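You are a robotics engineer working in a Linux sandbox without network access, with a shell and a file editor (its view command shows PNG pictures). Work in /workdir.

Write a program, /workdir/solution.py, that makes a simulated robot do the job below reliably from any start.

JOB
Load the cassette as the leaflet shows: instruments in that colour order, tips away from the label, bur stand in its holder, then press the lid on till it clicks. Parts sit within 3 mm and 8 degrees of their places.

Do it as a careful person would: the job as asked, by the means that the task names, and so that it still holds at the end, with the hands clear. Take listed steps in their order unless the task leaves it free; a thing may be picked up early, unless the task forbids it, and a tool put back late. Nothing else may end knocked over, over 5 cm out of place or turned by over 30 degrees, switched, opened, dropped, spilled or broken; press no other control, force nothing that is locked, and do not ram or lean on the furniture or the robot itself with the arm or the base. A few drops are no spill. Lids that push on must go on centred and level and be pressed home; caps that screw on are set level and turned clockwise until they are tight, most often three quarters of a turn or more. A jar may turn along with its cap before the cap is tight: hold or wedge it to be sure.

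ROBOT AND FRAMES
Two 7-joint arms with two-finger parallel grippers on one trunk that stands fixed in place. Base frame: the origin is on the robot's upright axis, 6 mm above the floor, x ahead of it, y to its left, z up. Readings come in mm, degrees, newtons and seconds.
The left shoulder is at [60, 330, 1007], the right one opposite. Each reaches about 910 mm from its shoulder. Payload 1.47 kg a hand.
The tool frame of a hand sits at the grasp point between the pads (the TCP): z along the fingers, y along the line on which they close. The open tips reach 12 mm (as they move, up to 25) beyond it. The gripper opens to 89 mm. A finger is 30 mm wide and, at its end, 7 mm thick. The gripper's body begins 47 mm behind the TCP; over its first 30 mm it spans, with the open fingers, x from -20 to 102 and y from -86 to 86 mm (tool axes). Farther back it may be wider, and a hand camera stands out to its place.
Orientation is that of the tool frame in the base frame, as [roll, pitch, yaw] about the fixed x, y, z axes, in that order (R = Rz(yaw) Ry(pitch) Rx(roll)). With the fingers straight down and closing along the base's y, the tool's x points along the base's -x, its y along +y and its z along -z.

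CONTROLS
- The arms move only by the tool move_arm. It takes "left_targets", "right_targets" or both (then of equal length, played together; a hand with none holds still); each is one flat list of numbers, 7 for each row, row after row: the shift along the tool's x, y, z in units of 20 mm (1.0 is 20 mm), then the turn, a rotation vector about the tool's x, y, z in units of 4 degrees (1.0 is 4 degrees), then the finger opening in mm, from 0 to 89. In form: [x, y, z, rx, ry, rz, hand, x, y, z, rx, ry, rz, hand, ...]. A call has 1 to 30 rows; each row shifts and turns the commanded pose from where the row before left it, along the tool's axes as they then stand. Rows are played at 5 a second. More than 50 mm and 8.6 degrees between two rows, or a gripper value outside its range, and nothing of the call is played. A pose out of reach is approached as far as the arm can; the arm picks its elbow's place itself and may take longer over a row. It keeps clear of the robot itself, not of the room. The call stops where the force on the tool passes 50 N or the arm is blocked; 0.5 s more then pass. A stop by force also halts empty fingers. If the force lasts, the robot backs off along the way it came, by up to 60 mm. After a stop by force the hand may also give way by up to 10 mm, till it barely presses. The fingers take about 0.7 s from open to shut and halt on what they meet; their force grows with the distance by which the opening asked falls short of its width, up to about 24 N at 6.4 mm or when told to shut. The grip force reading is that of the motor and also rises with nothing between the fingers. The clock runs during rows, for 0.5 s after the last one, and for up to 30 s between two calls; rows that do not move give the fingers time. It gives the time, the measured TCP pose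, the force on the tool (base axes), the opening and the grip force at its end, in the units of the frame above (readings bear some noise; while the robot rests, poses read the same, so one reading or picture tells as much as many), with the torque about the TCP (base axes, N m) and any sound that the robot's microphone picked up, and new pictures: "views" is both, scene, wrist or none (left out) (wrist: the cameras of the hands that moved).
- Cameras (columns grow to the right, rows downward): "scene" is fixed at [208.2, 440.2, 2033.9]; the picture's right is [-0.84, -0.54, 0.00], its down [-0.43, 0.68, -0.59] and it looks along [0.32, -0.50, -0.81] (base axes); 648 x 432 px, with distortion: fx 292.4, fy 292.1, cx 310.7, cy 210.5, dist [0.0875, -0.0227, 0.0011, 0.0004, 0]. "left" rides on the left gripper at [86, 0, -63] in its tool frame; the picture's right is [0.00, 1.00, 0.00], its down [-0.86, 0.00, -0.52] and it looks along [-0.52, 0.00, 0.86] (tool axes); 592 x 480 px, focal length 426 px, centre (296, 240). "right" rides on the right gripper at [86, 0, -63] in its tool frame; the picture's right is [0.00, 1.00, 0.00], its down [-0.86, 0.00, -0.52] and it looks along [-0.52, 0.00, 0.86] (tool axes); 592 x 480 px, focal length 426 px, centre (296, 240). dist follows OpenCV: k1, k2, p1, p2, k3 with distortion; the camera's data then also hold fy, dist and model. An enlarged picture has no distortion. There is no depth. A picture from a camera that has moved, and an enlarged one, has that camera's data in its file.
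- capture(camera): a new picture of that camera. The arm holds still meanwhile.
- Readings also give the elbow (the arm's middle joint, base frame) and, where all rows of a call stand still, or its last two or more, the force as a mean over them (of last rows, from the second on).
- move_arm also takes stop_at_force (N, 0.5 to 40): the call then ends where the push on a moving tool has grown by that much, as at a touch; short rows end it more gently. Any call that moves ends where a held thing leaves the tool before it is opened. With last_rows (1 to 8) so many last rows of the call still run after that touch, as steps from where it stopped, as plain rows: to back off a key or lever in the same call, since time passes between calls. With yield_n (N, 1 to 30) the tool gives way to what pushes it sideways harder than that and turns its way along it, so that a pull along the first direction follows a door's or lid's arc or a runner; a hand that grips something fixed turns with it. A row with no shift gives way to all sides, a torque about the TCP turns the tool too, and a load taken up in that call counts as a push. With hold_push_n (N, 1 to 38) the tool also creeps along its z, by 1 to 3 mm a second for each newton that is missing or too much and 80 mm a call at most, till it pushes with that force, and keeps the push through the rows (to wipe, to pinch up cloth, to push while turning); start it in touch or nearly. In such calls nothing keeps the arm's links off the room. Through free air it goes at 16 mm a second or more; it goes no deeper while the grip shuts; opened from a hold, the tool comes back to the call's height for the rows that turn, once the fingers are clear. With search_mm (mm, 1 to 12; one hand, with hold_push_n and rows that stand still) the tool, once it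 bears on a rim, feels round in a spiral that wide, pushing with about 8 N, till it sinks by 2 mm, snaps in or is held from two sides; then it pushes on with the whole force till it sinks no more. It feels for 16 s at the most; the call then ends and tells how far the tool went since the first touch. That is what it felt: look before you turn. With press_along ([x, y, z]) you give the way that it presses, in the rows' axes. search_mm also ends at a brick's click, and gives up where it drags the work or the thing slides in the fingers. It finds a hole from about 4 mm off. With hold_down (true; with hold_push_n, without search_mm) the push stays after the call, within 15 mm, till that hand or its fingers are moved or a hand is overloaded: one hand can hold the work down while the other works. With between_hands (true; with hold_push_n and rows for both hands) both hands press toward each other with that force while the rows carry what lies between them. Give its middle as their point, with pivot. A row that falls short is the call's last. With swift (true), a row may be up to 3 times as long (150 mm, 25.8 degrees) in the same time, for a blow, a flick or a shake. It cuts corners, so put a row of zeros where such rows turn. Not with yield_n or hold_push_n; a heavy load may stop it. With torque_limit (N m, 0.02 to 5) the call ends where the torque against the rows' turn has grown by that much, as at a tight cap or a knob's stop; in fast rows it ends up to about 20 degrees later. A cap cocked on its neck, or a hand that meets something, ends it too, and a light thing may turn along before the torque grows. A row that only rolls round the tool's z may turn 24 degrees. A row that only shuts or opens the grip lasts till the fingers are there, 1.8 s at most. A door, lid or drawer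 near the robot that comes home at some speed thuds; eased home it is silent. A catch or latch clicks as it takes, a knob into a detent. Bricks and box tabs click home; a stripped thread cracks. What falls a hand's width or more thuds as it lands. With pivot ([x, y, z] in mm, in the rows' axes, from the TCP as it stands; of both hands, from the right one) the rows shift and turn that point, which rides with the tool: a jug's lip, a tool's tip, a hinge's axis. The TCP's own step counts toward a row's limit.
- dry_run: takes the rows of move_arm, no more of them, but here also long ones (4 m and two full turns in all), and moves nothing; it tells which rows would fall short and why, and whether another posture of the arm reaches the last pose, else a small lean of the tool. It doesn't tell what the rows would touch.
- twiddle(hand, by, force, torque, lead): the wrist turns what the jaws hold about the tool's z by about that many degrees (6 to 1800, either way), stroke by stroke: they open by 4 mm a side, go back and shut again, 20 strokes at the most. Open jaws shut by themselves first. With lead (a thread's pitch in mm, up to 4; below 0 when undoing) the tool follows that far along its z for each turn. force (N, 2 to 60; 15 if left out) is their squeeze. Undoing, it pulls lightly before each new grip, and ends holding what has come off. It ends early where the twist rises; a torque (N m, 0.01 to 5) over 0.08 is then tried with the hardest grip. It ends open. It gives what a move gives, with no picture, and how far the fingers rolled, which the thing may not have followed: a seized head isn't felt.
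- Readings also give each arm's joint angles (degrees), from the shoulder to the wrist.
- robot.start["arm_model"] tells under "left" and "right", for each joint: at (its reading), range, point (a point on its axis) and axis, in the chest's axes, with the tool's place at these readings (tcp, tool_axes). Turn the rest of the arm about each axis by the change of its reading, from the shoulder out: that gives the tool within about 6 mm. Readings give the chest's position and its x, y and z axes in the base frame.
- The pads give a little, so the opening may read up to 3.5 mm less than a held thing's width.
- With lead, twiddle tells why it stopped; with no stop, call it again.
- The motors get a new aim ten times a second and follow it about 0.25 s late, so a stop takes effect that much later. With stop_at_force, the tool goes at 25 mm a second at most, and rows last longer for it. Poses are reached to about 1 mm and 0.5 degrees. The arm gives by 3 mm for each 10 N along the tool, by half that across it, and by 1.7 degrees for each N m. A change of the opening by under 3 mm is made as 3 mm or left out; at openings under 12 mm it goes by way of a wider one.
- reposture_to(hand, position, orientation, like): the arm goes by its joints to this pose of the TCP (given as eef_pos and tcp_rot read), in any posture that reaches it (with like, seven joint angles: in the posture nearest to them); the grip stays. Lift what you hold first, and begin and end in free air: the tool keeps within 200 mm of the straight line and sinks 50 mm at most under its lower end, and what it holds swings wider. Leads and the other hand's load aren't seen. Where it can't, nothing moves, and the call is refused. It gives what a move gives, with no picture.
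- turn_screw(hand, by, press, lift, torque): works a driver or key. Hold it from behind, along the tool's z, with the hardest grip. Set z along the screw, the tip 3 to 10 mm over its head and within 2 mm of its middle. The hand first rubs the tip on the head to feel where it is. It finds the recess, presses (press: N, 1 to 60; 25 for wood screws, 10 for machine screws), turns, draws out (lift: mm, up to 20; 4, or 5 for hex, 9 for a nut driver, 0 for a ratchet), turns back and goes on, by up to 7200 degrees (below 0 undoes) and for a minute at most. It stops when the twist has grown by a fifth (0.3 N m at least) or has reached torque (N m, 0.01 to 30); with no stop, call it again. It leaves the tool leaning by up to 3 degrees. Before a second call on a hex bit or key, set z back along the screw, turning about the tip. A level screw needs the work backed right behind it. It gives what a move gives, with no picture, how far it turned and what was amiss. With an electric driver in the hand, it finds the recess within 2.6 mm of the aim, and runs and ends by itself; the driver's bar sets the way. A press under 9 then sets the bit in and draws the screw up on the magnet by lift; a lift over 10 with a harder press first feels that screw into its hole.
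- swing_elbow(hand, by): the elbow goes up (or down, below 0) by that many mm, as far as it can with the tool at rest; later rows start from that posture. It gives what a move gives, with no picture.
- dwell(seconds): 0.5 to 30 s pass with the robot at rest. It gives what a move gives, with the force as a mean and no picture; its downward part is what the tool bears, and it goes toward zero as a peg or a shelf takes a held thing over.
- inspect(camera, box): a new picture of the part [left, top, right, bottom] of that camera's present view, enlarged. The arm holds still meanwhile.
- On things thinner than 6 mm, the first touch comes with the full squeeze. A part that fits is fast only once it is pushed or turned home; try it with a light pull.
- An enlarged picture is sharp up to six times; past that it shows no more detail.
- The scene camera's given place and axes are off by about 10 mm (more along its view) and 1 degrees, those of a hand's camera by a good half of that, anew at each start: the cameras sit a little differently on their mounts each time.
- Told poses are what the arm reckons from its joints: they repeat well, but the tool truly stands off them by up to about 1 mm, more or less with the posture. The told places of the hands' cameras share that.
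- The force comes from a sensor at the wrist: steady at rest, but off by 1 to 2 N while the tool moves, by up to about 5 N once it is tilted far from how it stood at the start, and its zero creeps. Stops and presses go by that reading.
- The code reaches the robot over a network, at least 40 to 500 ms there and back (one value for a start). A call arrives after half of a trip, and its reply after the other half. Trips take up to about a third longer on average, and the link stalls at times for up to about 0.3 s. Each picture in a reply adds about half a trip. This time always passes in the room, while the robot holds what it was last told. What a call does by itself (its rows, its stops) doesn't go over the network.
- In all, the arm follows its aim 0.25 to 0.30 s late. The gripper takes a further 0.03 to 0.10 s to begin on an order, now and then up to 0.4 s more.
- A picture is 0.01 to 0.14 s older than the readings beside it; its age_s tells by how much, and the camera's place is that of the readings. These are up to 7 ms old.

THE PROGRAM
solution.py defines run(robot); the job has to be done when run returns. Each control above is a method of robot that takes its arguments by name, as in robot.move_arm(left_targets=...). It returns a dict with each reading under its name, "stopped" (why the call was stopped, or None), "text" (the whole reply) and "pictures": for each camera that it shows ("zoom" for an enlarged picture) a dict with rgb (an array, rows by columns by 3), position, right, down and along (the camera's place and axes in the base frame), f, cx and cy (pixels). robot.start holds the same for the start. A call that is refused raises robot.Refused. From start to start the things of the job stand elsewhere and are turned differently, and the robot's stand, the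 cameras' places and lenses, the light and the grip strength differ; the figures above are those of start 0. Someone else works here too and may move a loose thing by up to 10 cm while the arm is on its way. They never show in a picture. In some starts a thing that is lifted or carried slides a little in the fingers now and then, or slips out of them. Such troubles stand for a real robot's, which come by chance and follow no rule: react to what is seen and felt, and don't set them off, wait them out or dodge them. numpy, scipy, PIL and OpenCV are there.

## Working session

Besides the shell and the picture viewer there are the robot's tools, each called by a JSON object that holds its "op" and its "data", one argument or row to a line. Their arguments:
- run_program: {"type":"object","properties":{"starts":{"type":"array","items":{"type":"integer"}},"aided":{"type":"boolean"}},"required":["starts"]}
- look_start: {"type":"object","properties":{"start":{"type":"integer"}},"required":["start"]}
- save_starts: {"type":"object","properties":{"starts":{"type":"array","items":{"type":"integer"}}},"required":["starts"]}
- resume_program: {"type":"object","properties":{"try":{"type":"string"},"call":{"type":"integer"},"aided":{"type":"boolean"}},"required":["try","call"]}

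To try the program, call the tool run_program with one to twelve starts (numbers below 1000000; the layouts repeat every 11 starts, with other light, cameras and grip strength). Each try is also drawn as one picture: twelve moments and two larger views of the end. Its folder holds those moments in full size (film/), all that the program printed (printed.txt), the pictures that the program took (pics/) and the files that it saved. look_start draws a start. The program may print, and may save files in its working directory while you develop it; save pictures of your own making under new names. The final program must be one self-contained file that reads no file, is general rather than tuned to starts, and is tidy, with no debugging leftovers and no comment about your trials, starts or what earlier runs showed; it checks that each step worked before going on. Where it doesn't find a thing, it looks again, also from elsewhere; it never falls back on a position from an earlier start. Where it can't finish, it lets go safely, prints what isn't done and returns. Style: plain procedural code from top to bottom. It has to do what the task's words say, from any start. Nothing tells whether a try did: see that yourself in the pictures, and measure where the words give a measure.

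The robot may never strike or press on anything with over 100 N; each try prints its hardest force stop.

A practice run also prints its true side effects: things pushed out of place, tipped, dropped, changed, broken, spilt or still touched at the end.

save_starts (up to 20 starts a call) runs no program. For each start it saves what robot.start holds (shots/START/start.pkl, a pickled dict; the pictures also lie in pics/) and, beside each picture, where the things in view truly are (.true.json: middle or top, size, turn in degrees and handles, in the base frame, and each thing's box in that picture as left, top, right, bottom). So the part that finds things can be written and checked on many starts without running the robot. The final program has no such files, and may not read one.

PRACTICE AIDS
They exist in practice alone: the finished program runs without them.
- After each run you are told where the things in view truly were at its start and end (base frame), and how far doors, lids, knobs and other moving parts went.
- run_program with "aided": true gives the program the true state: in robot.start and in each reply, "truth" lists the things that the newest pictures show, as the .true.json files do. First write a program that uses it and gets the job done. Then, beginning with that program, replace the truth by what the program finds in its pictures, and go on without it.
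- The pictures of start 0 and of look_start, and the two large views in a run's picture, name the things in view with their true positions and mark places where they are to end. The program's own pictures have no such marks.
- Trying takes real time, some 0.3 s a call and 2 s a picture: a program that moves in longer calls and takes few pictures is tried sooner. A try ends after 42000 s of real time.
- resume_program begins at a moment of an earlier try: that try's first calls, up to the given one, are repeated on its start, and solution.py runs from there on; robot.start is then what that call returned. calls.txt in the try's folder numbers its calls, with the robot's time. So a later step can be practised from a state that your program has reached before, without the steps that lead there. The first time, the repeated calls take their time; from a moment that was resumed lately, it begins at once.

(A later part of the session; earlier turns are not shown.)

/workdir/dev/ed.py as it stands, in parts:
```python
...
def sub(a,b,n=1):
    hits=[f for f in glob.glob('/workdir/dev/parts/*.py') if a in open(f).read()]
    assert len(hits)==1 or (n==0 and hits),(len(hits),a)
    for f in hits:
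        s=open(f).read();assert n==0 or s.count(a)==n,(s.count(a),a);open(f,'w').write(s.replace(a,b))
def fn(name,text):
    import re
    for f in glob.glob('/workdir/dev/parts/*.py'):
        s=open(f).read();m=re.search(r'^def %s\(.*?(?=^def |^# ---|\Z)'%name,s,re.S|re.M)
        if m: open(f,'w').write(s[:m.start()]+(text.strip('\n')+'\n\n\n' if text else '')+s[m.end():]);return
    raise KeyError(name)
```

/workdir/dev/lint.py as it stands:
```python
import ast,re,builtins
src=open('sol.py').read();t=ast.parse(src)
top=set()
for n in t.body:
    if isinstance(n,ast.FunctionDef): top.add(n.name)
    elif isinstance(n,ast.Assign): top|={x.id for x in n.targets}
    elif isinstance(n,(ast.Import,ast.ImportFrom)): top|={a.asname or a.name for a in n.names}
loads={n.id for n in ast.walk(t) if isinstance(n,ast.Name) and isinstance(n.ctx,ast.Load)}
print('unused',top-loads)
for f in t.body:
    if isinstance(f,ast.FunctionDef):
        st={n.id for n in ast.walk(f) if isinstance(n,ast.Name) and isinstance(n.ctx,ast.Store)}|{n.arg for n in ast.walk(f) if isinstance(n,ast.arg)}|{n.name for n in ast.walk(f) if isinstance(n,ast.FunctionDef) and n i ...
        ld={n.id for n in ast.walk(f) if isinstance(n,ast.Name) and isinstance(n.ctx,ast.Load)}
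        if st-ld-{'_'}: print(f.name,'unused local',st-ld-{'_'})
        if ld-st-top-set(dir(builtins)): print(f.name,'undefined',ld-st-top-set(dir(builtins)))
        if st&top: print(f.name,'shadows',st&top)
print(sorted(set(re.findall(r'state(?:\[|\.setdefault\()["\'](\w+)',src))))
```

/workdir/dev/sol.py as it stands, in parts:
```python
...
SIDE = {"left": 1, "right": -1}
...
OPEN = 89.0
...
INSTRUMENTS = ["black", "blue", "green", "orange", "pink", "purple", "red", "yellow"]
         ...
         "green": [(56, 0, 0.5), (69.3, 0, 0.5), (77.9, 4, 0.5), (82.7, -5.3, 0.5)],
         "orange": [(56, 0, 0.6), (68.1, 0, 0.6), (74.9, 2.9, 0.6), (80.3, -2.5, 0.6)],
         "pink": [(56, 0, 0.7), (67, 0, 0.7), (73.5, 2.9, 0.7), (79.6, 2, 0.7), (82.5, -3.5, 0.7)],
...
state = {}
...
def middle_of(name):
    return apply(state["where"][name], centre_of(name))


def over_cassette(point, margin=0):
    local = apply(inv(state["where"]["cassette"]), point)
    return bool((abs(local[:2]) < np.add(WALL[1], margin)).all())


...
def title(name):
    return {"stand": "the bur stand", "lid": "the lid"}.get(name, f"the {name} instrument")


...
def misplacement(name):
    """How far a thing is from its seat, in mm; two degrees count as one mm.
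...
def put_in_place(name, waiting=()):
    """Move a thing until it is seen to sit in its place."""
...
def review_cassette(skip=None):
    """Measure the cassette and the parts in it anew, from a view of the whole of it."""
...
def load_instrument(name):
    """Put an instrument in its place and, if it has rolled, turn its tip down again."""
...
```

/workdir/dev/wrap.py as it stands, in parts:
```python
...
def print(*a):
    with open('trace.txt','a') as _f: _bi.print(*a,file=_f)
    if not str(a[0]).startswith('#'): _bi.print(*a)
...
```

```bash
cd /workdir; sed -n 1130,1755p solution.py
```

```text
    shallow = max(0, min(width - 5.5, 8.5) - bite + 9 * abs(slope))
    return {"pose": pose, "width": width, "gap": width + spare, "exact": exact,
            "cost": cost + (side / 28) ** 2 + shallow ** 2 / 4}


def instrument_grasps():
    """The ways to hold an instrument. Shallow, narrow ones fit between two close neighbours."""
    sides = [0, *np.outer([5, 10, 15, 20, 25, 32], [1, -1]).ravel()]
    holds = [*itertools.product(sides, (0, 6, -6, 12, -12, 18, -18, 25, 32, 40),
                                (3, 5, 7, 9, 11), [5.5]),
             *itertools.product(sides[:5], (0, 6, -6, 12, -12, 18, 25), (2, 3, 4, 5.5), [3])]
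    return [pinch(twist(y=along, rz=heading), side, lean, bite, 12, spare,
                  abs(along) / 20 + 2 * (along != 0) + 0.8 * (heading == 270) + 5 * (spare < 5))
            for heading in (90, 270) for along in (0, -15, -30, -52, -68, 15, 28)
            for side, lean, bite, spare in holds]


def lid_grasps():
    """The ways to hold the lid: by the sides or by the ends of its handle."""
    return [pinch(twist(z=18, rz=heading + turn), 0, lean, 14, width, 8, cost)
            for heading, width, cost in ((0, 14, 0), (90, 62, 2))
            for turn in (0, 180) for lean in range(-18, 49, 3)]


def stand_grasps():
    """The ways to hold the bur stand. Skewed and off-centre ones let the arm reach farther."""
    # Heading, width between the pads, offset toward the near side, cost.
    holds = [(90, 24, 0, 0), (90, 24, 9, 3), (90, 24, 18, 7), (0, 50, 0, 3), (0, 50, 6, 6)]
    for skew in (-1, 1):
        holds += [(90 + 12 * skew, 24, 0, 8), (90 + 12 * skew, 24, 15, 14), (12 * skew, 50, 0, 11),
                  (26 * skew, 55, 0, 14), (26 * skew, 55, 4, 18)]
    ways = itertools.product(holds, (0, 180), (0, 3, -3), range(-18, 55, 4), (7, 9, 12, 14))
    return [pinch(twist(z=STAND_SIZE[2], rz=heading + turn) @ twist(-offset), side, lean, bite,
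                  width, 20 if heading % 90 else 8, cost + abs(side), heading % 90 == 0)
            for (heading, width, offset, cost), turn, side, lean, bite in ways
            if lean > 40 or not offset]


def fallen_stand_grasps():
    """Further ways to hold the bur stand: from all round, by its ends, its sides or two edges."""
    # Heading, skew, roll, width between the pads, opening to spare.
    holds = [(0, 0, 0, 50, 8), (0, 18, 0, 50, 14), (0, -18, 0, 50, 14), (90, 0, 0, 24, 8),
             (90, 0, 34, 27, 8), (90, 0, -34, 27, 8), (90, 0, 90, 24, 18)]
    ways = itertools.product(holds, (0, 180), range(-174, 180, 6), (-8, 0, 8), (-4, 0, 4))
    return [{"pose": twist(*centre_of("stand"), rx=skew, ry=roll)
             @ tool_pose([0, 0, 0], heading + turn, lean)
             @ twist(offset, 0, depth - fingertip(width)),
             "width": width, "gap": width + spare, "exact": False,
             "cost": 4 + abs(skew) + abs(roll) / 3 + abs(offset) / 8 + (4 - depth) ** 2 / 16}
            for (heading, skew, roll, width, spare), turn, lean, offset, depth in ways
            if skew or roll or not -18 <= lean <= 54]


def reach_costs(hand, poses):
    """How awkward these tool poses are for an arm; infinite where they cannot be taken."""
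    spare, turn = slack(hand, twist(z=15) @ poses), abs(wrist_angle(hand, poses))
    tilt = np.degrees(np.arccos(np.clip(-poses[:, 2, 2], -1, 1)))
    housing = poses[:, 2, :3] @ grid([-20, 102], [-86, 86], [-47]).T + poses[:, 2, 3:]
    possible = ((spare > 4) & (turn < WRIST_LIMIT) & (tilt < 56)
                & (housing.min(1) > table_height() + 37))
    costs = np.maximum(12 - spare, 0) / 8 + np.maximum(turn - 120, 0) / 15 + (tilt / 22.5) ** 2
    return np.where(possible, costs, np.inf)


def clearance_cost(pose, gap, obstacles, floor):
    """Grows as the open fingers at a tool pose come close to other things."""
    x, y, z = apply(inv(pose), obstacles[:, :3]).T
    room = lowest_point(pose, gap) - floor + 1
    for back, thick, half in FINGER:
        outside = [abs(x) - half, abs(y) - gap / 2 - thick, z - fingertip(gap) + back]
        room = (norm(np.maximum(outside, 0), axis=0) - obstacles[:, 3]).min(initial=room)
    return np.inf if room < 0 else 2 * max(0, 2.5 - room) ** 2


def surroundings(name, pose):
    """The balls of all else near a thing at a pose, and the height of the ground there."""
    others = dict(state["where"], board=state["board"])
    obstacles = np.concatenate([body(other, others[other]) for other in others if other != name])
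    own = body(name, pose)
    floor = np.clip((own[:, 2] - own[:, 3]).min(), table_height(), table_height() + FLOOR_HEIGHT)
    return obstacles[norm(obstacles[:, :3] - apply(pose, centre_of(name)), axis=1) < 110], floor


def best_grasp(name, origin, target, exact, limit):
    """The cheapest (cost, hand, grasp) that works at both poses, or None."""
    grasps = [grasp for grasp in state["grasps"][kind_of(name)] if grasp["exact"] or not exact]
    poses, costs = (np.array([grasp[key] for grasp in grasps]) for key in ("pose", "cost"))
    around = [(end, surroundings(name, end)) for end in (origin, target)]
    best = None
    for hand in SIDE:
        totals = costs + reach_costs(hand, origin @ poses) + reach_costs(hand, target @ poses)
        for failed_hand, failed in state["failed"]:
            difference = abs(origin @ poses - failed) * [60, 60, 60, 1]
            totals += 4 * (failed_hand == hand) * np.exp(-(difference.max((1, 2)) / 10) ** 2)
        for index in np.argsort(totals):
            if totals[index] >= limit:
                break
            grasp = grasps[index]
            cost = totals[index] + sum(clearance_cost(end @ grasp["pose"], grasp["gap"], *things)
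                                       for end, things in around)
            if cost < limit:
                limit, best = cost, (cost, hand, grasp)
    return best


def in_the_way(name, pose):
    """The other loose things that take up the room of a part at this pose."""
    own, found = body(name, pose), []
    for other in set(INSTRUMENTS + ["stand"]) - {name} if name != "lid" else ():
        theirs = body(other, state["where"][other])
        gaps = norm(own[:, None, :2] - theirs[:, :2], axis=2) - own[:, 3:] - theirs[:, 3]
        if gaps.min() < 1:
            found.append(other)
    return sorted(found)


def rests(name):
    """Free places where a thing can be put down to take it anew."""
    if name == "lid":  # crosswise on the cassette's walls
        places = [goal_of(name) @ twist(z=9, rz=turn) for turn in range(0, 360, 30) if turn % 180]
    elif name == "stand":
        places = [twist(z=4 - BOARD_SEAT_HEIGHT) @ notch @ twist(y=y, rz=turn)
                  for notch in list(state["notches"].values())[::2]
                  for y in (-67, 67) for turn in range(0, 360, 45)]
    else:
        slots = [] if in_the_way(name, goal_of(name)) else list(map(goal_of, INSTRUMENTS))
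        places = [notch @ twist(rz=turn)
                  for notch in list(state["notches"].values()) + slots for turn in (0, 180)]
    return [place for place in places if not in_the_way(name, place)]


def tipped(pose, turn):
    """The bur stand on level ground, this many degrees nearer to upright than at a pose."""
    x, y, z = pose[2, :3]
    axis, angle = ("rx", bearing([z, y])) if abs(y) > 0.75 else ("ry", bearing([z, -x]))
    attitude = twist(**{axis: np.sign(angle) * max(abs(angle) - turn, 0)})
    return twist(z=-apply(attitude, np.r_[corners_of("stand"), BURS])[:, 2].min()) @ attitude


def tipping_moves(pose, places):
    """Moves that set the fallen bur stand on an edge from which it tips toward upright."""
    return [(place @ tipped(pose, turn), penalty, None)
            for turn, penalty in ((64, 0), (56, 3), (47, 10)) for place in places]


def cheapest_move(name, origin, moves, limit):
    """The best (cost, hand, grasp, target) of moves given as (target, penalty, moves to follow)."""
    best = None
    for target, penalty, onward in moves:
        exact = over_cassette(target[:3, 3])
        first = limit > penalty and best_grasp(name, origin, target, exact, limit - penalty)
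        if not first:
            continue
        second = cheapest_move(name, target, onward, limit - penalty - first[0]) if onward else [0]
        if second:
            limit = penalty + first[0] + second[0]
            best = (limit, *first[1:], target)
    return best


def plan(name):
    """The next move of a thing as (hand, grasp, target): to its seat, or to a rest on the way."""
    origin, goal = state["where"][name], goal_of(name)
    detour = 7 + 5 * state["rested"].count(name)
    if name == "stand" and origin[2, 2] < np.cos(np.radians(12)):
        moves = tipping_moves(origin, rests(name))
        for rest in rests(name):
            on_the_spot = [rest @ twist(rz=turn) for turn in range(0, 360, 45)]
            moves.append((rest @ tipped(origin, 0), detour + 8, tipping_moves(origin, on_the_spot)))
    else:
        turns = [0] if name in INSTRUMENTS else [0, 180]
        home = [(goal @ twist(rz=turn), 0, None) for turn in turns]
        moves = [] if in_the_way(name, goal) else list(home)
        moves += [(rest, detour, home) for rest in rests(name)]
    best = cheapest_move(name, origin, moves, 70)
    return best and best[1:]


def plan_stroke(name):
    """How shut fingertips can roll an instrument into the open: (hand, start, shift) or None."""
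    origin = state["where"][name]
    obstacles, floor = surroundings(name, origin)
    room = {}
    for side in (-1, 1):
        beside = body(name, origin @ twist(5 * side))
        room[side] = norm(beside[:, None, :3] - obstacles[:, :3], axis=2).min(1, initial=30).sum()
    side = max(room, key=room.get)
    strokes = grid(range(0, 360, 90), (0, -20, -40), range(-30, 31, 10), (-15, 0, 15),
                   (2, 3.5, 5, 8, 11))
    best, limit = None, np.inf
    for heading, along, tilt, roll, overhang in strokes:
        across, lengthwise = (7, 15) if heading % 180 else (15, 7)
        height = HANDLE[1, 1] + lengthwise * abs(direction(tilt)[1])
        start = (origin @ twist(y=along, ry=roll)
                 @ twist(side * (across - overhang), z=height, rx=tilt)
                 @ tool_pose(fingertip(0) * UP, heading))
        # The instrument rolls half as far as the fingers go.
        shift = twist(*side * (2 * overhang + 1) * (origin @ twist(ry=roll / 2))[:3, 0])
        ends = np.array([start, shift @ start])
        cost = 30 / overhang + abs(along + 20) / 10 + abs(roll) / 8
        cost += sum(clearance_cost(end, 0, obstacles, floor) for end in ends)
        for hand in SIDE:
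            total = cost + reach_costs(hand, ends).sum()
            if total < limit:
                best, limit = (hand, start, shift), total
    return best


# ---------------------------------------------------------------- picking up and putting down

def holding(hand, grasp):
    return abs(reading(hand, "finger_gap") - grasp["width"]) < 4


def withdraw(hand):
    """Draw the fingers back along their length, then up."""
    back = state["aim"][hand] @ twist(z=-18)
    lift = max(10, table_height() + 60 - lowest_point(back, state["gap"][hand]))
    move(hand, (back, 5), (within_reach(hand, twist(z=lift) @ back), 20))


def raised(name, hand, pose, hold):
    """The tool pose that holds a thing above a pose, high enough to be carried."""
    own = body(name, pose)
    lowest = min((own[:, 2] - own[:, 3]).min(), lowest_point(pose @ hold, 12) + 3)
    lift = max(table_height() + CARRY_HEIGHT - lowest, 20)
    return within_reach(hand, twist(z=lift) @ pose @ hold, 3)


def approach(hand, pose, gap):
    """Bring the open fingers down to a tool pose. Tells whether they got there without a touch."""
    return (travel(hand, within_reach(hand, twist(z=22) @ pose @ twist(z=-22), 2), gap)
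            and not touches(hand, (pose @ twist(z=-22), 5), (pose @ twist(z=-14), 4))
            and not touches(hand, (pose, 2.5)) and is_at(hand, pose))


def pick_up(name, hand, grasp):
    """Grip a thing and lift it. Returns the tool's pose in its frame, or None if it isn't held."""
    origin = state["where"][name]
    pose = origin @ grasp["pose"]
    arrived = approach(hand, pose, grasp["gap"])
    if arrived:
        set_gap(hand, 0, rows=4)
    if not (arrived and holding(hand, grasp)):
        state["failed"].append((hand, pose))
        set_gap(hand, grasp["gap"])
        withdraw(hand)
        return None
    # The pads centre the thing between them; any other error of the tool stays in the hold.
    error = inv(pose) @ tool(hand)
    hold = grasp["pose"] @ twist(error[0, 3], 0, error[2, 3], ry=turn_of(error)[1])
    move(hand, (twist(z=12) @ pose, 3), (raised(name, hand, origin, hold), 10))
    return hold if holding(hand, grasp) else None


def lower(name, hand, target, hold):
    """Lower a held thing until it bears, feeling round for a tight seat. Tells whether it sits."""
    shifts, force, tolerance = [twist()], 3, 9
    if name not in INSTRUMENTS and over_cassette(target[:3, 3]):
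        shifts += [twist(*1.5 * direction(angle)) for angle in (90, 270, 0, 180, 45, 135, 225, 315)]
        shifts += [twist(rz=-1.2), twist(rz=1.2)]
        force, tolerance = 6, 2.5
    for shift in shifts:
        pose = target @ shift @ hold
        if not touches(hand, (twist(z=13 if name == "lid" else 9) @ pose, 4)):
            move(hand, (twist(z=-force) @ pose, 0.9), stop_at_force=force)
        height = tool(hand)[2, 3] - pose[2, 3]
        if reading(hand, "finger_gap") < 6 or not -4.5 < height < 14:
            break
        if height < tolerance:
            return True
    return False


def let_go(name, hand, grasp, hold):
    state["where"][name] = tool(hand) @ inv(hold)
    set_gap(hand, min(grasp["gap"], grasp["width"] + (4.5 if name in INSTRUMENTS else 7)), rows=4)
    withdraw(hand)


def follow_cassette(hand):
    """Find the cassette from higher up, with a thing in the hand. How far it has moved, or None."""
    here, before = state["aim"][hand], middle_of("cassette")
    for distance in (300, 400):
        travel(hand, viewpoint(hand, here, before, distance), step=CARRY_STEP)
        picture = look(hand)
        if track_cassette(picture):
            return 0
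        seen = detect_plate("cassette", picture, [before[2]])
        if seen:
            set_cassette(seen[0])
            return norm(middle_of("cassette") - before)
    return None


def deliver(name, hand, grasp, hold, target):
    """Carry the held thing to a target and lower it there. Tells whether it sits."""
    in_cassette, local = over_cassette(target[:3, 3]), inv(state["where"]["cassette"]) @ target
    moved = None
    for _ in range(4):
        arrived = travel(hand, raised(name, hand, target, hold), step=CARRY_STEP)
        if not (arrived and holding(hand, grasp)):
            break
        if name == "lid" or not in_cassette:
            return lower(name, hand, target, hold)
        if track_cassette(look(hand)) or moved == 0:
            return lower(name, hand, state["where"]["cassette"] @ local, hold)
        moved = follow_cassette(hand)
        target = state["where"]["cassette"] @ local
        if moved is None or slack(hand, target @ hold) < 1:
            break
    return False


def roll_clear(name):
    """Roll a fallen instrument away from what it lies against. False if there is no way to."""
    stroke = name in INSTRUMENTS and middle_of(name)[2] < table_height() + 16 and plan_stroke(name)
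    if not stroke:
        return False
    hand, start, shift = stroke
    if (travel(hand, within_reach(hand, twist(z=40) @ start), 0)
            and not touches(hand, (twist(z=15) @ start, 5), (twist(z=5) @ start, 4))
            and touches(hand, (twist(z=-4) @ start, 0.6), force=3)):
        pressed = twist(z=-1.3) @ state["aim"][hand]
        move(hand, (pressed, 0.5), (shift @ pressed, 1), stop_at_force=12)
    withdraw(hand)
    return True


def roll_in_place(name, angle):
    """Turn an instrument about its axis, stroke by stroke. False if there is too little room."""
    origin, strokes = state["where"][name], max(1, round(abs(angle) / ROLL_STROKE))
    stroke = np.clip(angle / strokes, -ROLL_STROKE, ROLL_STROKE)
    best = best_grasp(name, origin, origin @ twist(ry=stroke), exact=True, limit=40)
    if not best:
        return False
    _, hand, grasp = best
    arc = [(origin @ twist(ry=part) @ grasp["pose"], 4) for part in np.linspace(0, stroke, 6)]
    going_well = approach(hand, origin @ grasp["pose"], grasp["gap"])
    while going_well and strokes:
        set_gap(hand, 0, rows=4)
        going_well = holding(hand, grasp) and not touches(hand, *arc, force=12)
        set_gap(hand, grasp["gap"], rows=4)
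        strokes -= 1
        if going_well and strokes:
            going_well = not touches(hand, *arc[::-1], force=6)
    withdraw(hand)
    return going_well


def draw_cassette_nearer():
    """Hook the near wall of a cassette that stands far out and pull. Tells whether it came."""
    cassette = state["where"]["cassette"]
    hand = nearer_hand(cassette[:3, 3])
    to_robot = -cassette[0, :2]
    distances = np.subtract(WALL[1], 12) / (abs(to_robot) + 1e-6)
    spot = [*distances.min() * to_robot, WALL[2] - 7 + fingertip(0)]
    poses = [cassette @ tool_pose(spot, heading - 90 * distances.argmin()) for heading in (90, 270)]
    pose = min(poses, key=lambda one: abs(wrist_angle(hand, one)))
    if cassette[0, 3] < 700 or slack(hand, pose) < 4 or not travel(hand, twist(z=40) @ pose, 0):
        return False
    if not touches(hand, (pose, 4)):
        move(hand, (twist(-48) @ pose, 3), stop_at_force=15)
        move(hand, (twist(3) @ state["aim"][hand], 2))
    withdraw(hand)
    review_cassette()
    return middle_of("cassette")[0] < cassette[0, 3] - 10


def transfer(name, hand, grasp, target):
    """Move a thing to a target; if it finds no seat there, put it back. False if it was lost."""
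    origin = state["where"][name]
    hold = pick_up(name, hand, grasp)
    if hold is None:
        return False
    if name == "lid":  # it goes back to where it lay first, which uncovers the cassette
        first = state.setdefault("lid_place", origin)
        places = np.array([origin, first, first @ twist(rz=180)])
        origin = places[np.argmin(reach_costs(hand, places @ hold) + [100, 0, 0])]
    if deliver(name, hand, grasp, hold, target):
        let_go(name, hand, grasp, hold)
        return True
    if holding(hand, grasp):
        state["failed"].append((hand, origin @ grasp["pose"]))
        move(hand, (raised(name, hand, tool(hand) @ inv(hold), hold), 10))
        travel(hand, raised(name, hand, origin, hold), step=CARRY_STEP)
    if not holding(hand, grasp):
        state["where"][name] = tool(hand) @ inv(hold)
        withdraw(hand)
        return False
    move(hand, (twist(z=8) @ origin @ hold, 4), (twist(z=-3) @ origin @ hold, 1), stop_at_force=4)
    let_go(name, hand, grasp, hold)
    review_cassette(skip=name)
    return True


# ---------------------------------------------------------------- the job

def misplacement(name):
    """How far a thing is from its seat, in mm; two degrees count as one mm.

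    Its height counts for less, since that is seen least well and the seat decides it.
    """
    error = inv(goal_of(name)) @ state["where"][name]
    if name in INSTRUMENTS:
        angle, weights = np.degrees(np.arccos(np.clip(error[1, 1], -1, 1))), [0.7, 1, 0.35]
    else:
        angle = min(norm(turn_of(error @ twist(rz=turn))) for turn in (0, 180))
        weights = [0.7, 1, 0.6]
    return max(norm(error[:3, 3] * weights), angle / 2)


def relocate(name, hand, grasp, target):
    """Transfer a thing. False if it was lost; then it is sought, with what it may have hit."""
    if transfer(name, hand, grasp, target):
        return True
    state["stand_upright"] &= name != "stand"
    find(name)
    if over_cassette(middle_of(name), 60):
        review_cassette(skip=name)
    return False


def put_in_place(name, waiting=()):
    """Move a thing until it is seen to sit in its place."""
    looks = []
    for attempt in range(20):
        if looks and misplacement(name) < (3 if name == "lid" else min(1.5 + attempt / 12, 2.5)):
            break
        if name == "lid":
            load_parts(state["order"] + ["stand"])
        blockers = [other for other in in_the_way(name, goal_of(name)) if other not in waiting]
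        if blockers and not over_cassette(middle_of(name), 15):
            put_in_place(blockers[0], (*waiting, name))
            looks = []
        step = plan(name)
        if step:
            hand, grasp, target = step
            pose = state["where"][name] @ grasp["pose"]
        elif looks and misplacement(name) < 2.9:
            break
        elif looks and not (roll_clear(name) or draw_cassette_nearer()):
            raise RuntimeError(f"{title(name)} cannot be gripped where it lies")
        else:
            hand = nearer_hand(middle_of(name))
            pose = tool_pose(middle_of(name), bearing(middle_of(name) - SHOULDER[hand]), 30)
            looks = []
        # A thing is gripped right after a look, if possible from where the hand will come down.
        if len(looks) > 2 or looks and looks[-1][0] == hand and is_near(looks[-1][1], pose):
            looks = []
            if not relocate(name, hand, grasp, target):
                continue
            if misplacement(name) > 10:
                state["rested"].append(name)
            pose = state["where"][name] @ grasp["pose"]
        if examine(name, hand, pose):
            looks.append((hand, pose))
            note_notch(name)
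        else:
            looks = []
            state["stand_upright"] &= name != "stand" or not state["decoys"]
            state["decoys"].append(middle_of(name))
            find(name)
    else:
        raise RuntimeError(f"{title(name)} does not come to sit in its place")
    state.update(failed=[], rested=[], decoys=[])


def is_near(pose, other):
    difference = inv(pose) @ other
    return norm(difference[:3, 3]) < 75 and norm(turn_of(difference)) < 40


def note_notch(name):
    """Keep the place of an instrument that lies in the board's rack, as a rest for later."""
    if name in INSTRUMENTS and name not in state["notches"]:
        pose = state["where"][name]
        local = inv(state["board"]) @ pose
        lined_up = abs(local[1, 1]) > 0.998 and abs(local[1, 3]) < 6 and abs(local[0, 3]) < 125
        if lined_up and abs(local[2, 3] - BOARD_SEAT_HEIGHT) < 3:
            state["notches"][name] = twist(*pose[:3, 3], rz=bearing(pose[:, 0]))
            state["board"] = state["board"] @ twist(y=local[1, 3] / len(state["notches"]))


def review_cassette(skip=None):
    """Measure the cassette and the parts in it anew, from a view of the whole of it."""
    if over_cassette(middle_of("lid"), 60):
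        return
    hand = nearer_hand(middle_of("cassette"))
    for _ in range(2):
        cassette = state["where"]["cassette"]
        views = [viewpoint(hand, cassette @ tool_pose([0, 0, 0], heading, 20), cassette[:3, 3], 280)
                 for heading in (90, 270)]
        travel(hand, min(views, key=lambda view: abs(wrist_angle(hand, view))), OPEN)
        picture = look(hand)
        if track_cassette(picture):
            break
        find_cassette()
    for name in INSTRUMENTS + ["stand"]:
        if name != skip and over_cassette(middle_of(name)):
            pose, share = fit_part(name, [picture], state["where"][name],
                                   np.array([5, 5, 0.02, 0.01, 0.01, 5]), (8, 6, 4))
            if is_convincing(name, share):
                state["where"][name] = settled(name, pose)
            else:
                find(name)


def move_aside(name):
    """Move an instrument to a notch that has room to roll it. Tells whether it lies there."""
    moves = [(rest, 0, [(rest @ twist(ry=ROLL_STROKE), 0, None)]) for rest in rests(name)]
    best = cheapest_move(name, state["where"][name], moves, 50)
    if not best:
        return False
    _, hand, grasp, rest = best
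    return relocate(name, hand, grasp, rest) and examine(name, hand, rest @ grasp["pose"])


def load_instrument(name):
    """Put an instrument in its place and, if it has rolled, turn its tip down again."""
    for tries_left in range(5, -1, -1):
        put_in_place(name)
        roll = measure_roll(name)
        if roll is None:
            continue
        if abs(roll) < 7:
            return
        if tries_left and not roll_in_place(name, -roll) and move_aside(name):
            roll_in_place(name, -roll)
    print(f"The {name} instrument may lie rolled about its axis.")


def load_parts(names):
    """Put parts in their places, until a look at the whole cassette shows them all there."""
    for tolerance in (2.5, 1.8, 2.1, 2.5, 2.9):
        astray = [name for name in names if misplacement(name) > tolerance]
        if not astray:
            return
        for name in astray:
            if name in INSTRUMENTS:
                load_instrument(name)
            else:
                put_in_place(name)
        review_cassette()
    raise RuntimeError("the parts do not stay in their places")


def press_lid():
    """Press on the lid's handle with shut fingers. Tells whether it was heard to click."""
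    top = state["where"]["lid"] @ twist(z=18)
    hand = nearer_hand(top[:3, 3])
    outward = bearing(top[:3, 3] - SHOULDER[hand])
    for lean in range(0, 30, 2):
        pose = tool_pose(top[:3, 3], outward, lean) @ twist(15 * (lean > 0), 0, -fingertip(0))
        if slack(hand, pose) > 10:
            break
    travel(hand, within_reach(hand, twist(z=30) @ pose), 0)
    move(hand, (twist(z=5) @ pose, 5), (twist(z=-3) @ pose, 1), stop_at_force=4)
    if abs(tool(hand)[2, 3] - pose[2, 3]) < 4:
        for force in (14, 24, 32, 38, 38):
            # The arm bends sideways as it presses, so the tool gives way to that.
            eased = twist(*0.08 * reading(hand, "ft_force")[:2]) @ state["aim"][hand]
            move(hand, *[(eased, 5)] * 10, hold_push_n=force, press_along=(-pose[2, :3]).tolist())
            if state["clicked"]:
                break
        else:
            move(hand, *[(twist(z=-2) @ state["aim"][hand], 0.5)] * 4)
    state["aim"][hand] = tool(hand)
    travel(hand, within_reach(hand, twist(z=50) @ pose))
    return state["clicked"]


def prepare_job():
    for hand in SIDE:
        unfold(hand)
    find_cassette()
    for hand in SIDE:
        calibrate(hand)
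    state["order"] = read_leaflet()
    survey()


def do_job():
    prepare_job()
    load_parts(state["order"])
    state["to_do"].remove("loading the instruments")
    load_parts(state["order"] + ["stand"])
    state["to_do"].remove("loading the bur stand")
    for _ in range(3):
        state["clicked"] = False
        put_in_place("lid")
        if press_lid():
            return
    raise RuntimeError("the lid does not click")


def clear_hand(hand):
    """Set down whatever the hand still holds, and take the hand out of the way."""
    width = float(reading(hand, "finger_gap"))
    if state["gap"][hand] == 0 and width > 5:
        drop = lowest_point(tool(hand), width) - table_height()
        move(hand, (twist(z=-drop) @ state["aim"][hand], 2), stop_at_force=4)
        set_gap(hand, min(width + 10, OPEN))
        withdraw(hand)
    park(hand)


def run(robot):
    state.clear()
    state.update(robot=robot, reading=dict(robot.start), where={}, notches={}, failed=[], rested=[],
                 to_do=["loading the instruments", "loading the bur stand", "closing the lid"],
                 decoys=[], stand_upright=True, clicked=False, gap={hand: OPEN for hand in SIDE},
                 mount={hand: np.eye(4) for hand in SIDE},
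                 grasps={"instrument": instrument_grasps(), "lid": lid_grasps(),
                         "stand": stand_grasps() + fallen_stand_grasps()})
    state["aim"] = {hand: tool(hand) for hand in SIDE}
    try:
        do_job()
        print("The cassette is loaded and its lid has clicked home.")
    except Exception as trouble:  # whatever it is, the hands still have to let go safely
        print(f"Stopped: {trouble}. Not done: {', '.join(state['to_do'])}.")
    for hand in SIDE:
        try:
            clear_hand(hand)
        except (RuntimeError, robot.Refused) as trouble:
            print(f"The {hand} hand is not clear: {trouble}.")
```

```bash
cd /workdir/dev; cat ed.py; cat chaos.py | head -80; cat ch1.py; ls /workdir; ls /workdir/*/ | tail -30; cat t57.py
```

```text
import glob
def sub(a,b,n=1):
    hits=[f for f in glob.glob('/workdir/dev/parts/*.py') if a in open(f).read()]
    assert len(hits)==1 or (n==0 and hits),(len(hits),a)
    for f in hits:
        s=open(f).read();assert n==0 or s.count(a)==n,(s.count(a),a);open(f,'w').write(s.replace(a,b))
def fn(name,text):
    import re
    for f in glob.glob('/workdir/dev/parts/*.py'):
        s=open(f).read();m=re.search(r'^def %s\(.*?(?=^def |^# ---|\Z)'%name,s,re.S|re.M)
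        if m: open(f,'w').write(s[:m.start()]+(text.strip('\n')+'\n\n\n' if text else '')+s[m.end():]);return
    raise KeyError(name)
_rng=np.random.default_rng();_carry=deliver;_call=call;_SLIP=[None];_N={}
def deliver(name,hand,grasp,hold,target):
    if _N.get(name,0)<CHAOS.get(kind_of(name),0) and norm(target[:2,3]-state['where'][name][:2,3])>CHAOS.get('far',40):
        _N[name]=_N.get(name,0)+1
        n=len(waypoints(hand,state['aim'][hand],raised(name,hand,target,hold),CARRY_STEP));_SLIP[0]=[int(_rng.uniform(.1,1)*n),grasp['width'],hand]
    try: return _carry(name,hand,grasp,hold,target)
    finally: _SLIP[0]=None
def call(control,**k):
    s=_SLIP[0]
    if s and control=='move_arm' and s[2]+'_targets' in k:
        key=s[2]+'_targets';rows=np.reshape(k[key],(-1,7))
        if s[0]<len(rows):
            rows=np.r_[rows,np.zeros((3,7))][:min(s[0]+3,30)];rows[s[0]:,6]=s[1]+10;_SLIP[0]=None
            _call(control,**{key:rows.ravel().tolist()});print('#%d CHAOS'%len(_LOG))
            return dict(_call(control,**{key:[0,0,0,0,0,0,s[1]+10]*2+[0,0,-.5,0,0,0,s[1]+10]*2+[0]*7*4}),stopped='chaos')
        s[0]-=len(rows)
    return _call(control,**k)
CHAOS={'instrument':1,'stand':2,'lid':2}
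dev
pics
runs
shots
solution.py
start0
75
76
77
78
79
8
80
81
82
83
84
85
86
87
88
89
9
90
91
92
93
94
95
96
97
98
99

/workdir/start0/:
pics
from tl import *
cv2.setNumThreads(1)
D=pickle.load(open('/tmp/zero.pkl','rb'));R=np.arange(-30,31,3)
def ev(n,tag):
    S=[]
    for e in D:
        if e['name']==n and e['zero']:
            state['mount']=e['mount'];S.append(np.mean([tip_matches(n,dict(p,grey=p['grey'].astype('f4')),e['pose'],R) for p in e['pics']],0))
    S=np.array(S);o=f'{n} {tag} n{len(S)} sc {S.max(1).mean():.3f} argmax {R[S.argmax(1)].tolist()}'
    for f in(.97,.93):
        w=np.maximum(S-f*S.max(1,keepdims=True),0);r=w@R/w.sum(1);o+=f' | {f}: sd {np.sqrt((r**2).mean()):.1f} max {abs(r).max():.1f}'
    print(o,flush=True)
if sys.argv[1]=='a':
    ev('orange','spoon')
    for r in (.5,.65,.8):
        WIRES['orange']=[(56,0,r),(69,0,r),(75,3,r),(81,-3,r)];ev('orange',r)
    ev('purple','now');WIRES['purple']=[(56,0,.85),(72,0,.85),(80,-3.8,.85),(80.3,-3.9,2.4)];ev('purple',.85)
else:
    for n in('green','yellow','pink','red'):
        ev(n,'now');WIRES[n]=[(y,z,r+.15) for y,z,r in WIRES[n]];ev(n,'+.15')
```

```bash
cd /workdir/dev; ls /tmp/zero.pkl && (timeout 550 python3 t57.py a > /tmp/a.txt & timeout 550 python3 t57.py b > /tmp/b.txt; wait; cat /tmp/a.txt /tmp/b.txt); ls /workdir/runs | tail -3; head -5 /workdir/runs/042*/*/calls.txt 2>/dev/null | head -12
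```

```text
/tmp/zero.pkl
orange spoon n14 sc 0.704 argmax [0, 3, 0, 0, 0, 0, 0, -3, -3, 6, 0, -3, -3, -3] | 0.97: sd 2.2 max 5.4 | 0.93: sd 1.7 max 4.4
orange 0.5 n14 sc 0.695 argmax [0, 3, 0, 3, 0, 3, 0, -3, -3, 3, -3, -3, -3, -3] | 0.97: sd 2.2 max 4.8 | 0.93: sd 1.7 max 3.2
orange 0.65 n14 sc 0.711 argmax [0, 0, 0, 0, 0, 0, 0, -3, -3, 0, 0, -3, -3, 0] | 0.97: sd 1.3 max 2.5 | 0.93: sd 1.1 max 2.6
orange 0.8 n14 sc 0.698 argmax [-3, -3, 0, 3, 0, 0, 3, -3, 0, 3, -3, -3, -6, 0] | 0.97: sd 1.3 max 3.3 | 0.93: sd 1.2 max 2.8
purple now n13 sc 0.722 argmax [3, 0, 0, 0, 3, 0, -3, 0, -3, -3, -6, 0, -6] | 0.97: sd 2.9 max 5.9 | 0.93: sd 2.8 max 6.3
purple 0.85 n13 sc 0.706 argmax [0, 0, -3, -3, 6, 0, -3, 0, -3, -3, 0, 3, -6] | 0.97: sd 3.0 max 5.5 | 0.93: sd 2.8 max 5.4
green now n13 sc 0.694 argmax [-3, -3, 0, 0, 0, 3, 0, 0, 3, 0, 0, 0, 0] | 0.97: sd 2.1 max 3.8 | 0.93: sd 2.3 max 4.6
green +.15 n13 sc 0.689 argmax [0, -3, 0, 0, 0, 0, 0, 0, 3, 0, 0, -3, 0] | 0.97: sd 2.0 max 4.7 | 0.93: sd 2.3 max 4.8
yellow now n14 sc 0.714 argmax [0, 3, 0, 0, 0, 0, 0, 0, -3, 0, 0, 0, 0, -3] | 0.97: sd 1.2 max 2.2 | 0.93: sd 1.2 max 2.6
yellow +.15 n14 sc 0.679 argmax [0, 0, 0, 0, 3, 0, 0, 0, 0, 0, 0, 0, 0, 0] | 0.97: sd 0.9 max 2.8 | 0.93: sd 1.3 max 3.1
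pink now n13 sc 0.708 argmax [3, 6, 3, 3, 3, 3, 3, 0, 3, 0, -3, 3, 6] | 0.97: sd 2.4 max 3.7 | 0.93: sd 1.9 max 3.1
pink +.15 n13 sc 0.719 argmax [3, 3, 3, 3, 6, 0, 3, 0, 0, 0, -3, 0, 0] | 0.97: sd 2.0 max 3.9 | 0.93: sd 1.7 max 3.1
red now n13 sc 0.689 argmax [0, 0, 0, 0, 3, 0, 9, 0, -3, 0, -3, -3, -3] | 0.97: sd 3.0 max 10.0 | 0.93: sd 3.1 max 10.6
red +.15 n13 sc 0.665 argmax [0, 0, 0, -3, 3, 0, 6, 0, 0, -3, -6, 3, 0] | 0.97: sd 2.6 max 8.0 | 0.93: sd 2.6 max 8.9
042_start767
042_start878
042_start989
```

```bash
cd /workdir/dev; cat > e60.py <<'EOF'
from ed import *
sub('"orange": [(56, 0, 0.6), (68.1, 0, 0.6), (74.9, 2.9, 0.6), (80.3, -2.5, 0.6)],',
    '"orange": [(56, 0, 0.65), (69, 0, 0.65), (75, 3, 0.65), (81, -3, 0.65)],')
sub('''    if over_cassette(middle_of(name), 60):
        review_cassette(skip=name)
    return False
''','''    if name != "lid" and over_cassette(middle_of(name), 60):
        state["checked"].clear()
        review_cassette(skip=name)
    return False
''')
fn('load_parts','''
def load_parts(names):
    """Put parts in their places, until a look at the whole cassette shows them all there."""
    for tolerance in (2.5, 1.8, 2.1, 2.5, 2.9, 2.9):
        doubtful = [name for name in names
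                    if name not in state["checked"] or misplacement(name) > tolerance]
        if not doubtful:
            return
        for name in doubtful:
            if name in INSTRUMENTS:
                load_instrument(name)
            else:
                put_in_place(name)
            state["checked"].add(name)
        review_cassette()
    raise RuntimeError("the parts do not stay in their places")
''')
sub('''                 decoys=[], stand_upright=True, clicked=False, gap={hand: OPEN for hand in SIDE},
                 mount={hand: np.eye(4) for hand in SIDE},
''','''                 decoys=[], checked=set(), stand_upright=True, clicked=False,
                 gap={hand: OPEN for hand in SIDE}, mount={hand: np.eye(4) for hand in SIDE},
''')
EOF
python3 e60.py; cat build.py; cat rl.py; cat ev.py; cat fe.py; sed -n 1,80p wrap.py | cut -c1-220; head -c 900 /workdir/runs/042_start989/calls.txt; ls /workdir/runs/042_start989
```

```text
import sys,glob,os
D=os.path.dirname(os.path.abspath(__file__))
src=''.join(open(f).read() for f in sorted(glob.glob(D+'/parts/*.py'))).rstrip()+'\n'
open(D+'/sol.py','w').write(src)
if 'lib' in sys.argv: sys.exit()
if 'final' not in sys.argv:
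    for f in sys.argv[1:]: src+='\n\n'+open(f).read()
    src+='\nTRACE=%r\n'%open(D+'/trace.txt').read().split()+open(D+'/wrap.py').read()
open(D+'/../solution.py','w').write(src)
import sys,re
from ld import rundirs
for d in rundirs(sys.argv[1]):
    print('\n==',d[-11:],end='');last=None
    for l in open(d+'/trace.txt'):
        w=l.split()
        if len(w)<3: continue
        if w[1] in('measure_roll','KNOWN','transfer'):
            if w[2]!=last: print('\n',w[0],w[2],end=': ');last=w[2]
            print({'measure_roll':lambda:w[4],'KNOWN':lambda:'K'+w[3],'transfer':lambda:'T' if w[5]=='True' else 'F'}[w[1]](),end=' ')
        elif w[1]=='roll_in_place' and w[4]=='False': print('n',end=' ')
        elif w[1]=='move_aside' and w[4]=='False': print('NOASIDE',end=' ')
        elif 'left the tool' in l: print('DROP',end=' ')
from tl import *
HALF=dict(blue=0,yellow=.5,green=.5,orange=1.5,red=2,purple=2,pink=.5,black=.5)
order='blue yellow green orange red purple pink black'.split()
for d in rundirs(sys.argv[1]):
    try: start,L=pickle.load(open(d+'/log.pkl','rb'))
    except Exception as e: print(d,e);continue
    S=pickle.load(open(d+'/state.pkl','rb'));T={};rel={};ev=[];F=0
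    for i,(n,k,r) in enumerate(L):
        if not isinstance(r,dict): ev.append(f'#{i+1}REF');continue
        tr={short(t['name']):t for t in r.get('truth') or []};T.update(tr)
        for m in tr:
            if 'cassette' in T: rel[m]=(tr[m],T['cassette'])
        if r.get('stopped') and 'left the tool' in r['stopped']: ev.append(f'#{i+1}DROP')
        if r.get('heard'): ev.append(f'#{i+1}{r["heard"]}')
    o=d.split('/')[-1]
    for m in order+['stand','lid']:
        if m not in rel: continue
        t,c=rel[m];my=bearing(S['where']['cassette'][:,0]);yaw=my if abs(wrap(my-c['yaw']))<.8 else c['yaw']
        C=twist(*c['centre'],rz=yaw);p=apply(inv(C),t['centre'])-([-108+25*order.index(m),-HALF[m],2] if m in order else [104,0,2.5] if m=='stand' else [0,0,22])
        dy=wrap(t['yaw']-yaw);dy=dy if m in order else wrap(2*dy)/2
        o+=f" {m[:3]}({p[0]:.1f},{p[1]:.1f},{p[2]:.0f};{dy:.0f},{t['tilt']-(90 if m in order else 0):.0f})"+('!!' if norm(p)>2.5 or abs(dy)>5 or abs(t['tilt']-(90 if m in order else 0))>7 else '')
    print(o,*ev,'|',open(d+'/trace.txt').read().strip().split('\n')[-1])
import numpy as np,sys
H=[0,.5,.5,1.5,2,2,.5,.5,0];X=[-108+25*k for k in range(8)]+[104]
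for l in sys.stdin:
    v=np.array(l.split(),float);c=v[1:3];P=v[4:].reshape(-1,2)-c;best=None
    out=[]
    for a in np.radians(v[3]+np.array([0,-.5,.5])):
        e=P@np.array([[np.cos(a),-np.sin(a)],[np.sin(a),np.cos(a)]])-np.c_[X,-np.array(H)];out.append(np.linalg.norm(e,axis=1))
    print(int(v[0]),out[0].round(1),'max',out[0].max().round(1),'with yaw rounding',np.max(out).round(1))


# ======== development wrapper ========
import pickle as _pk, time as _tm, traceback as _tb
_LOG=[]
import builtins as _bi
def print(*a):
    with open('trace.txt','a') as _f: _bi.print(*a,file=_f)
    if not str(a[0]).startswith('#'): _bi.print(*a)
class _Rec:
    def __init__(s,r): s._r=r; s.start=r.start; s.Refused=r.Refused
    def __getattr__(s,n):
        def f(**k):
            try: rep=getattr(s._r,n)(**k)
            except s._r.Refused as e:
                _LOG.append((n,k,str(e)));print('#%d REFUSED'%len(_LOG),n,str(e)[:200]);raise
            d=dict(rep);d['pictures']={c:dict(p,rgb=cv2.imencode('.png',p['rgb'])[1]) for c,p in (rep.get('pictures') or {}).items()}
            _LOG.append((n,k,d))
            if rep.get('stopped') or rep.get('heard'): print('#%d t=%.0f'%(len(_LOG),rep['t']),n,'STOP',str(rep.get('stopped'))[:60],'HEARD',rep.get('heard'))
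            return rep
        return f
def _fmt(v):
    if isinstance(v,np.ndarray):
        if v.shape==(4,4): return '<'+' '.join('%.1f'%x for x in np.r_[v[:3,3],Rotation.from_matrix(v[:3,:3]).as_euler('yxz',degrees=True)])+'>'
        return str(np.round(v,2).tolist()) if v.size<=8 else 'arr'
    if isinstance(v,dict): return 'pic' if 'rgb' in v else '{'+', '.join(f'{k}:{_fmt(x)}' for k,x in v.items())+'}'
    if isinstance(v,(list,tuple)): return '('+', '.join(_fmt(x) for x in v[:9])+')'
    if isinstance(v,(float,np.floating)): return '%.2f'%v
    return str(v)
_DEPTH=[0]
def _trace(name):
    g=globals()
    if name not in g: return
    f=g[name]
    def w(*a,**k):
        _DEPTH[0]+=1;t=_tm.process_time()
        try: r=f(*a,**k)
        finally: _DEPTH[0]-=1
        print('#%d'%len(_LOG),' '*_DEPTH[0]+name,' '.join(x for x in a if isinstance(x,str)),'->',_fmt(r),_fmt(state['where'][a[0]]) if name=='examine' else '','[%.1fs]'%(_tm.process_time()-t));return r
    g[name]=w
for _n in TRACE: _trace(_n)
_run=run
def run(robot):
    try:
        _run(_Rec(robot))
        if robot.start.get('truth'): _Rec(robot).capture(camera='scene')
    except Exception: print(_tb.format_exc())
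    finally:
        print('END t',state['reading']['t'],'calls',len(_LOG),'cpu',round(_tm.process_time()))
        if not getattr(robot,'replaying',False) is True: _pk.dump((robot.start,_LOG),open('log.pkl','wb'));_pk.dump({k:state.get(k) for k in('where','mount','order','board','notches')},open('state.pkl','wb'))
1 4.9 s reposture_to
2 8.6 s reposture_to
3 12.4 s move_arm
4 12.4 s capture
5 22.9 s move_arm
6 27.0 s move_arm
7 27.1 s capture
8 30.6 s move_arm
9 30.6 s capture
10 33.9 s move_arm
11 33.9 s capture
12 37.2 s move_arm
13 37.2 s capture
14 40.7 s move_arm
15 40.8 s capture
16 46.9 s move_arm
17 46.9 s capture
18 49.4 s move_arm
19 52.5 s move_arm
20 53.9 s move_arm
21 58.1 s move_arm
22 61.6 s move_arm
23 61.7 s capture
24 65.1 s move_arm
25 65.2 s capture
26 68.4 s move_arm
27 68.5 s capture
28 71.7 s move_arm
29 71.8 s capture
30 75.2 s move_arm
31 75.3 s capture
32 81.7 s move_arm
33 81.8 s capture
34 84.3 s move_arm
35 87.2 s move_arm
36 88.6 s move_arm
37 92.2 s move_arm
38 92.3 s capture
39 92.5 s inspect
40 97.2 s move_arm
41 100.5 s move_arm
42 100.6 s capture
43 104.0 s move_arm
44 106.6 s move_arm
45 106.7 s capture
46 118.7 s move_arm
47 118.7 s capture
48 119.9 s move_arm
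4calls.txt
film
film.png
pics
printed.txt
solution.py
```

```bash
cd /workdir/dev; cat > e61.py <<'EOF'
from ed import *
sub('''        return True
    state["stand_upright"] &= name != "stand"
''','''        return True
    print(f"Missed or lost hold of {title(name)}; looking for it again.")
    state["stand_upright"] &= name != "stand"
''')
EOF
python3 e61.py
sed 's/uniform(.1,1)/uniform(.75,1)/' chaos.py > chaos2.py
echo "CHAOS={'instrument':1,'stand':1};_N.update(blue=1,yellow=1,green=1,red=1,purple=1,black=1)" > ch2.py
python3 build.py chaos2.py ch2.py; python3 lint.py; awk 'length>100' sol.py; cat trace.txt
```

```text
unused {'run'}
['aim', 'board', 'checked', 'clicked', 'decoys', 'failed', 'gap', 'grasps', 'lid_place', 'mount', 'notches', 'order', 'reading', 'rested', 'robot', 'stand_upright', 'to_do', 'where']
find_cassette fit_mount feel_floor read_leaflet sight examine track_cassette plan pick_up lower deliver transfer misplacement review_cassette press_lid follow_cassette
examine_fallen_stand burs_up
plan_stroke roll_clear
measure_roll roll_in_place
move_aside
```

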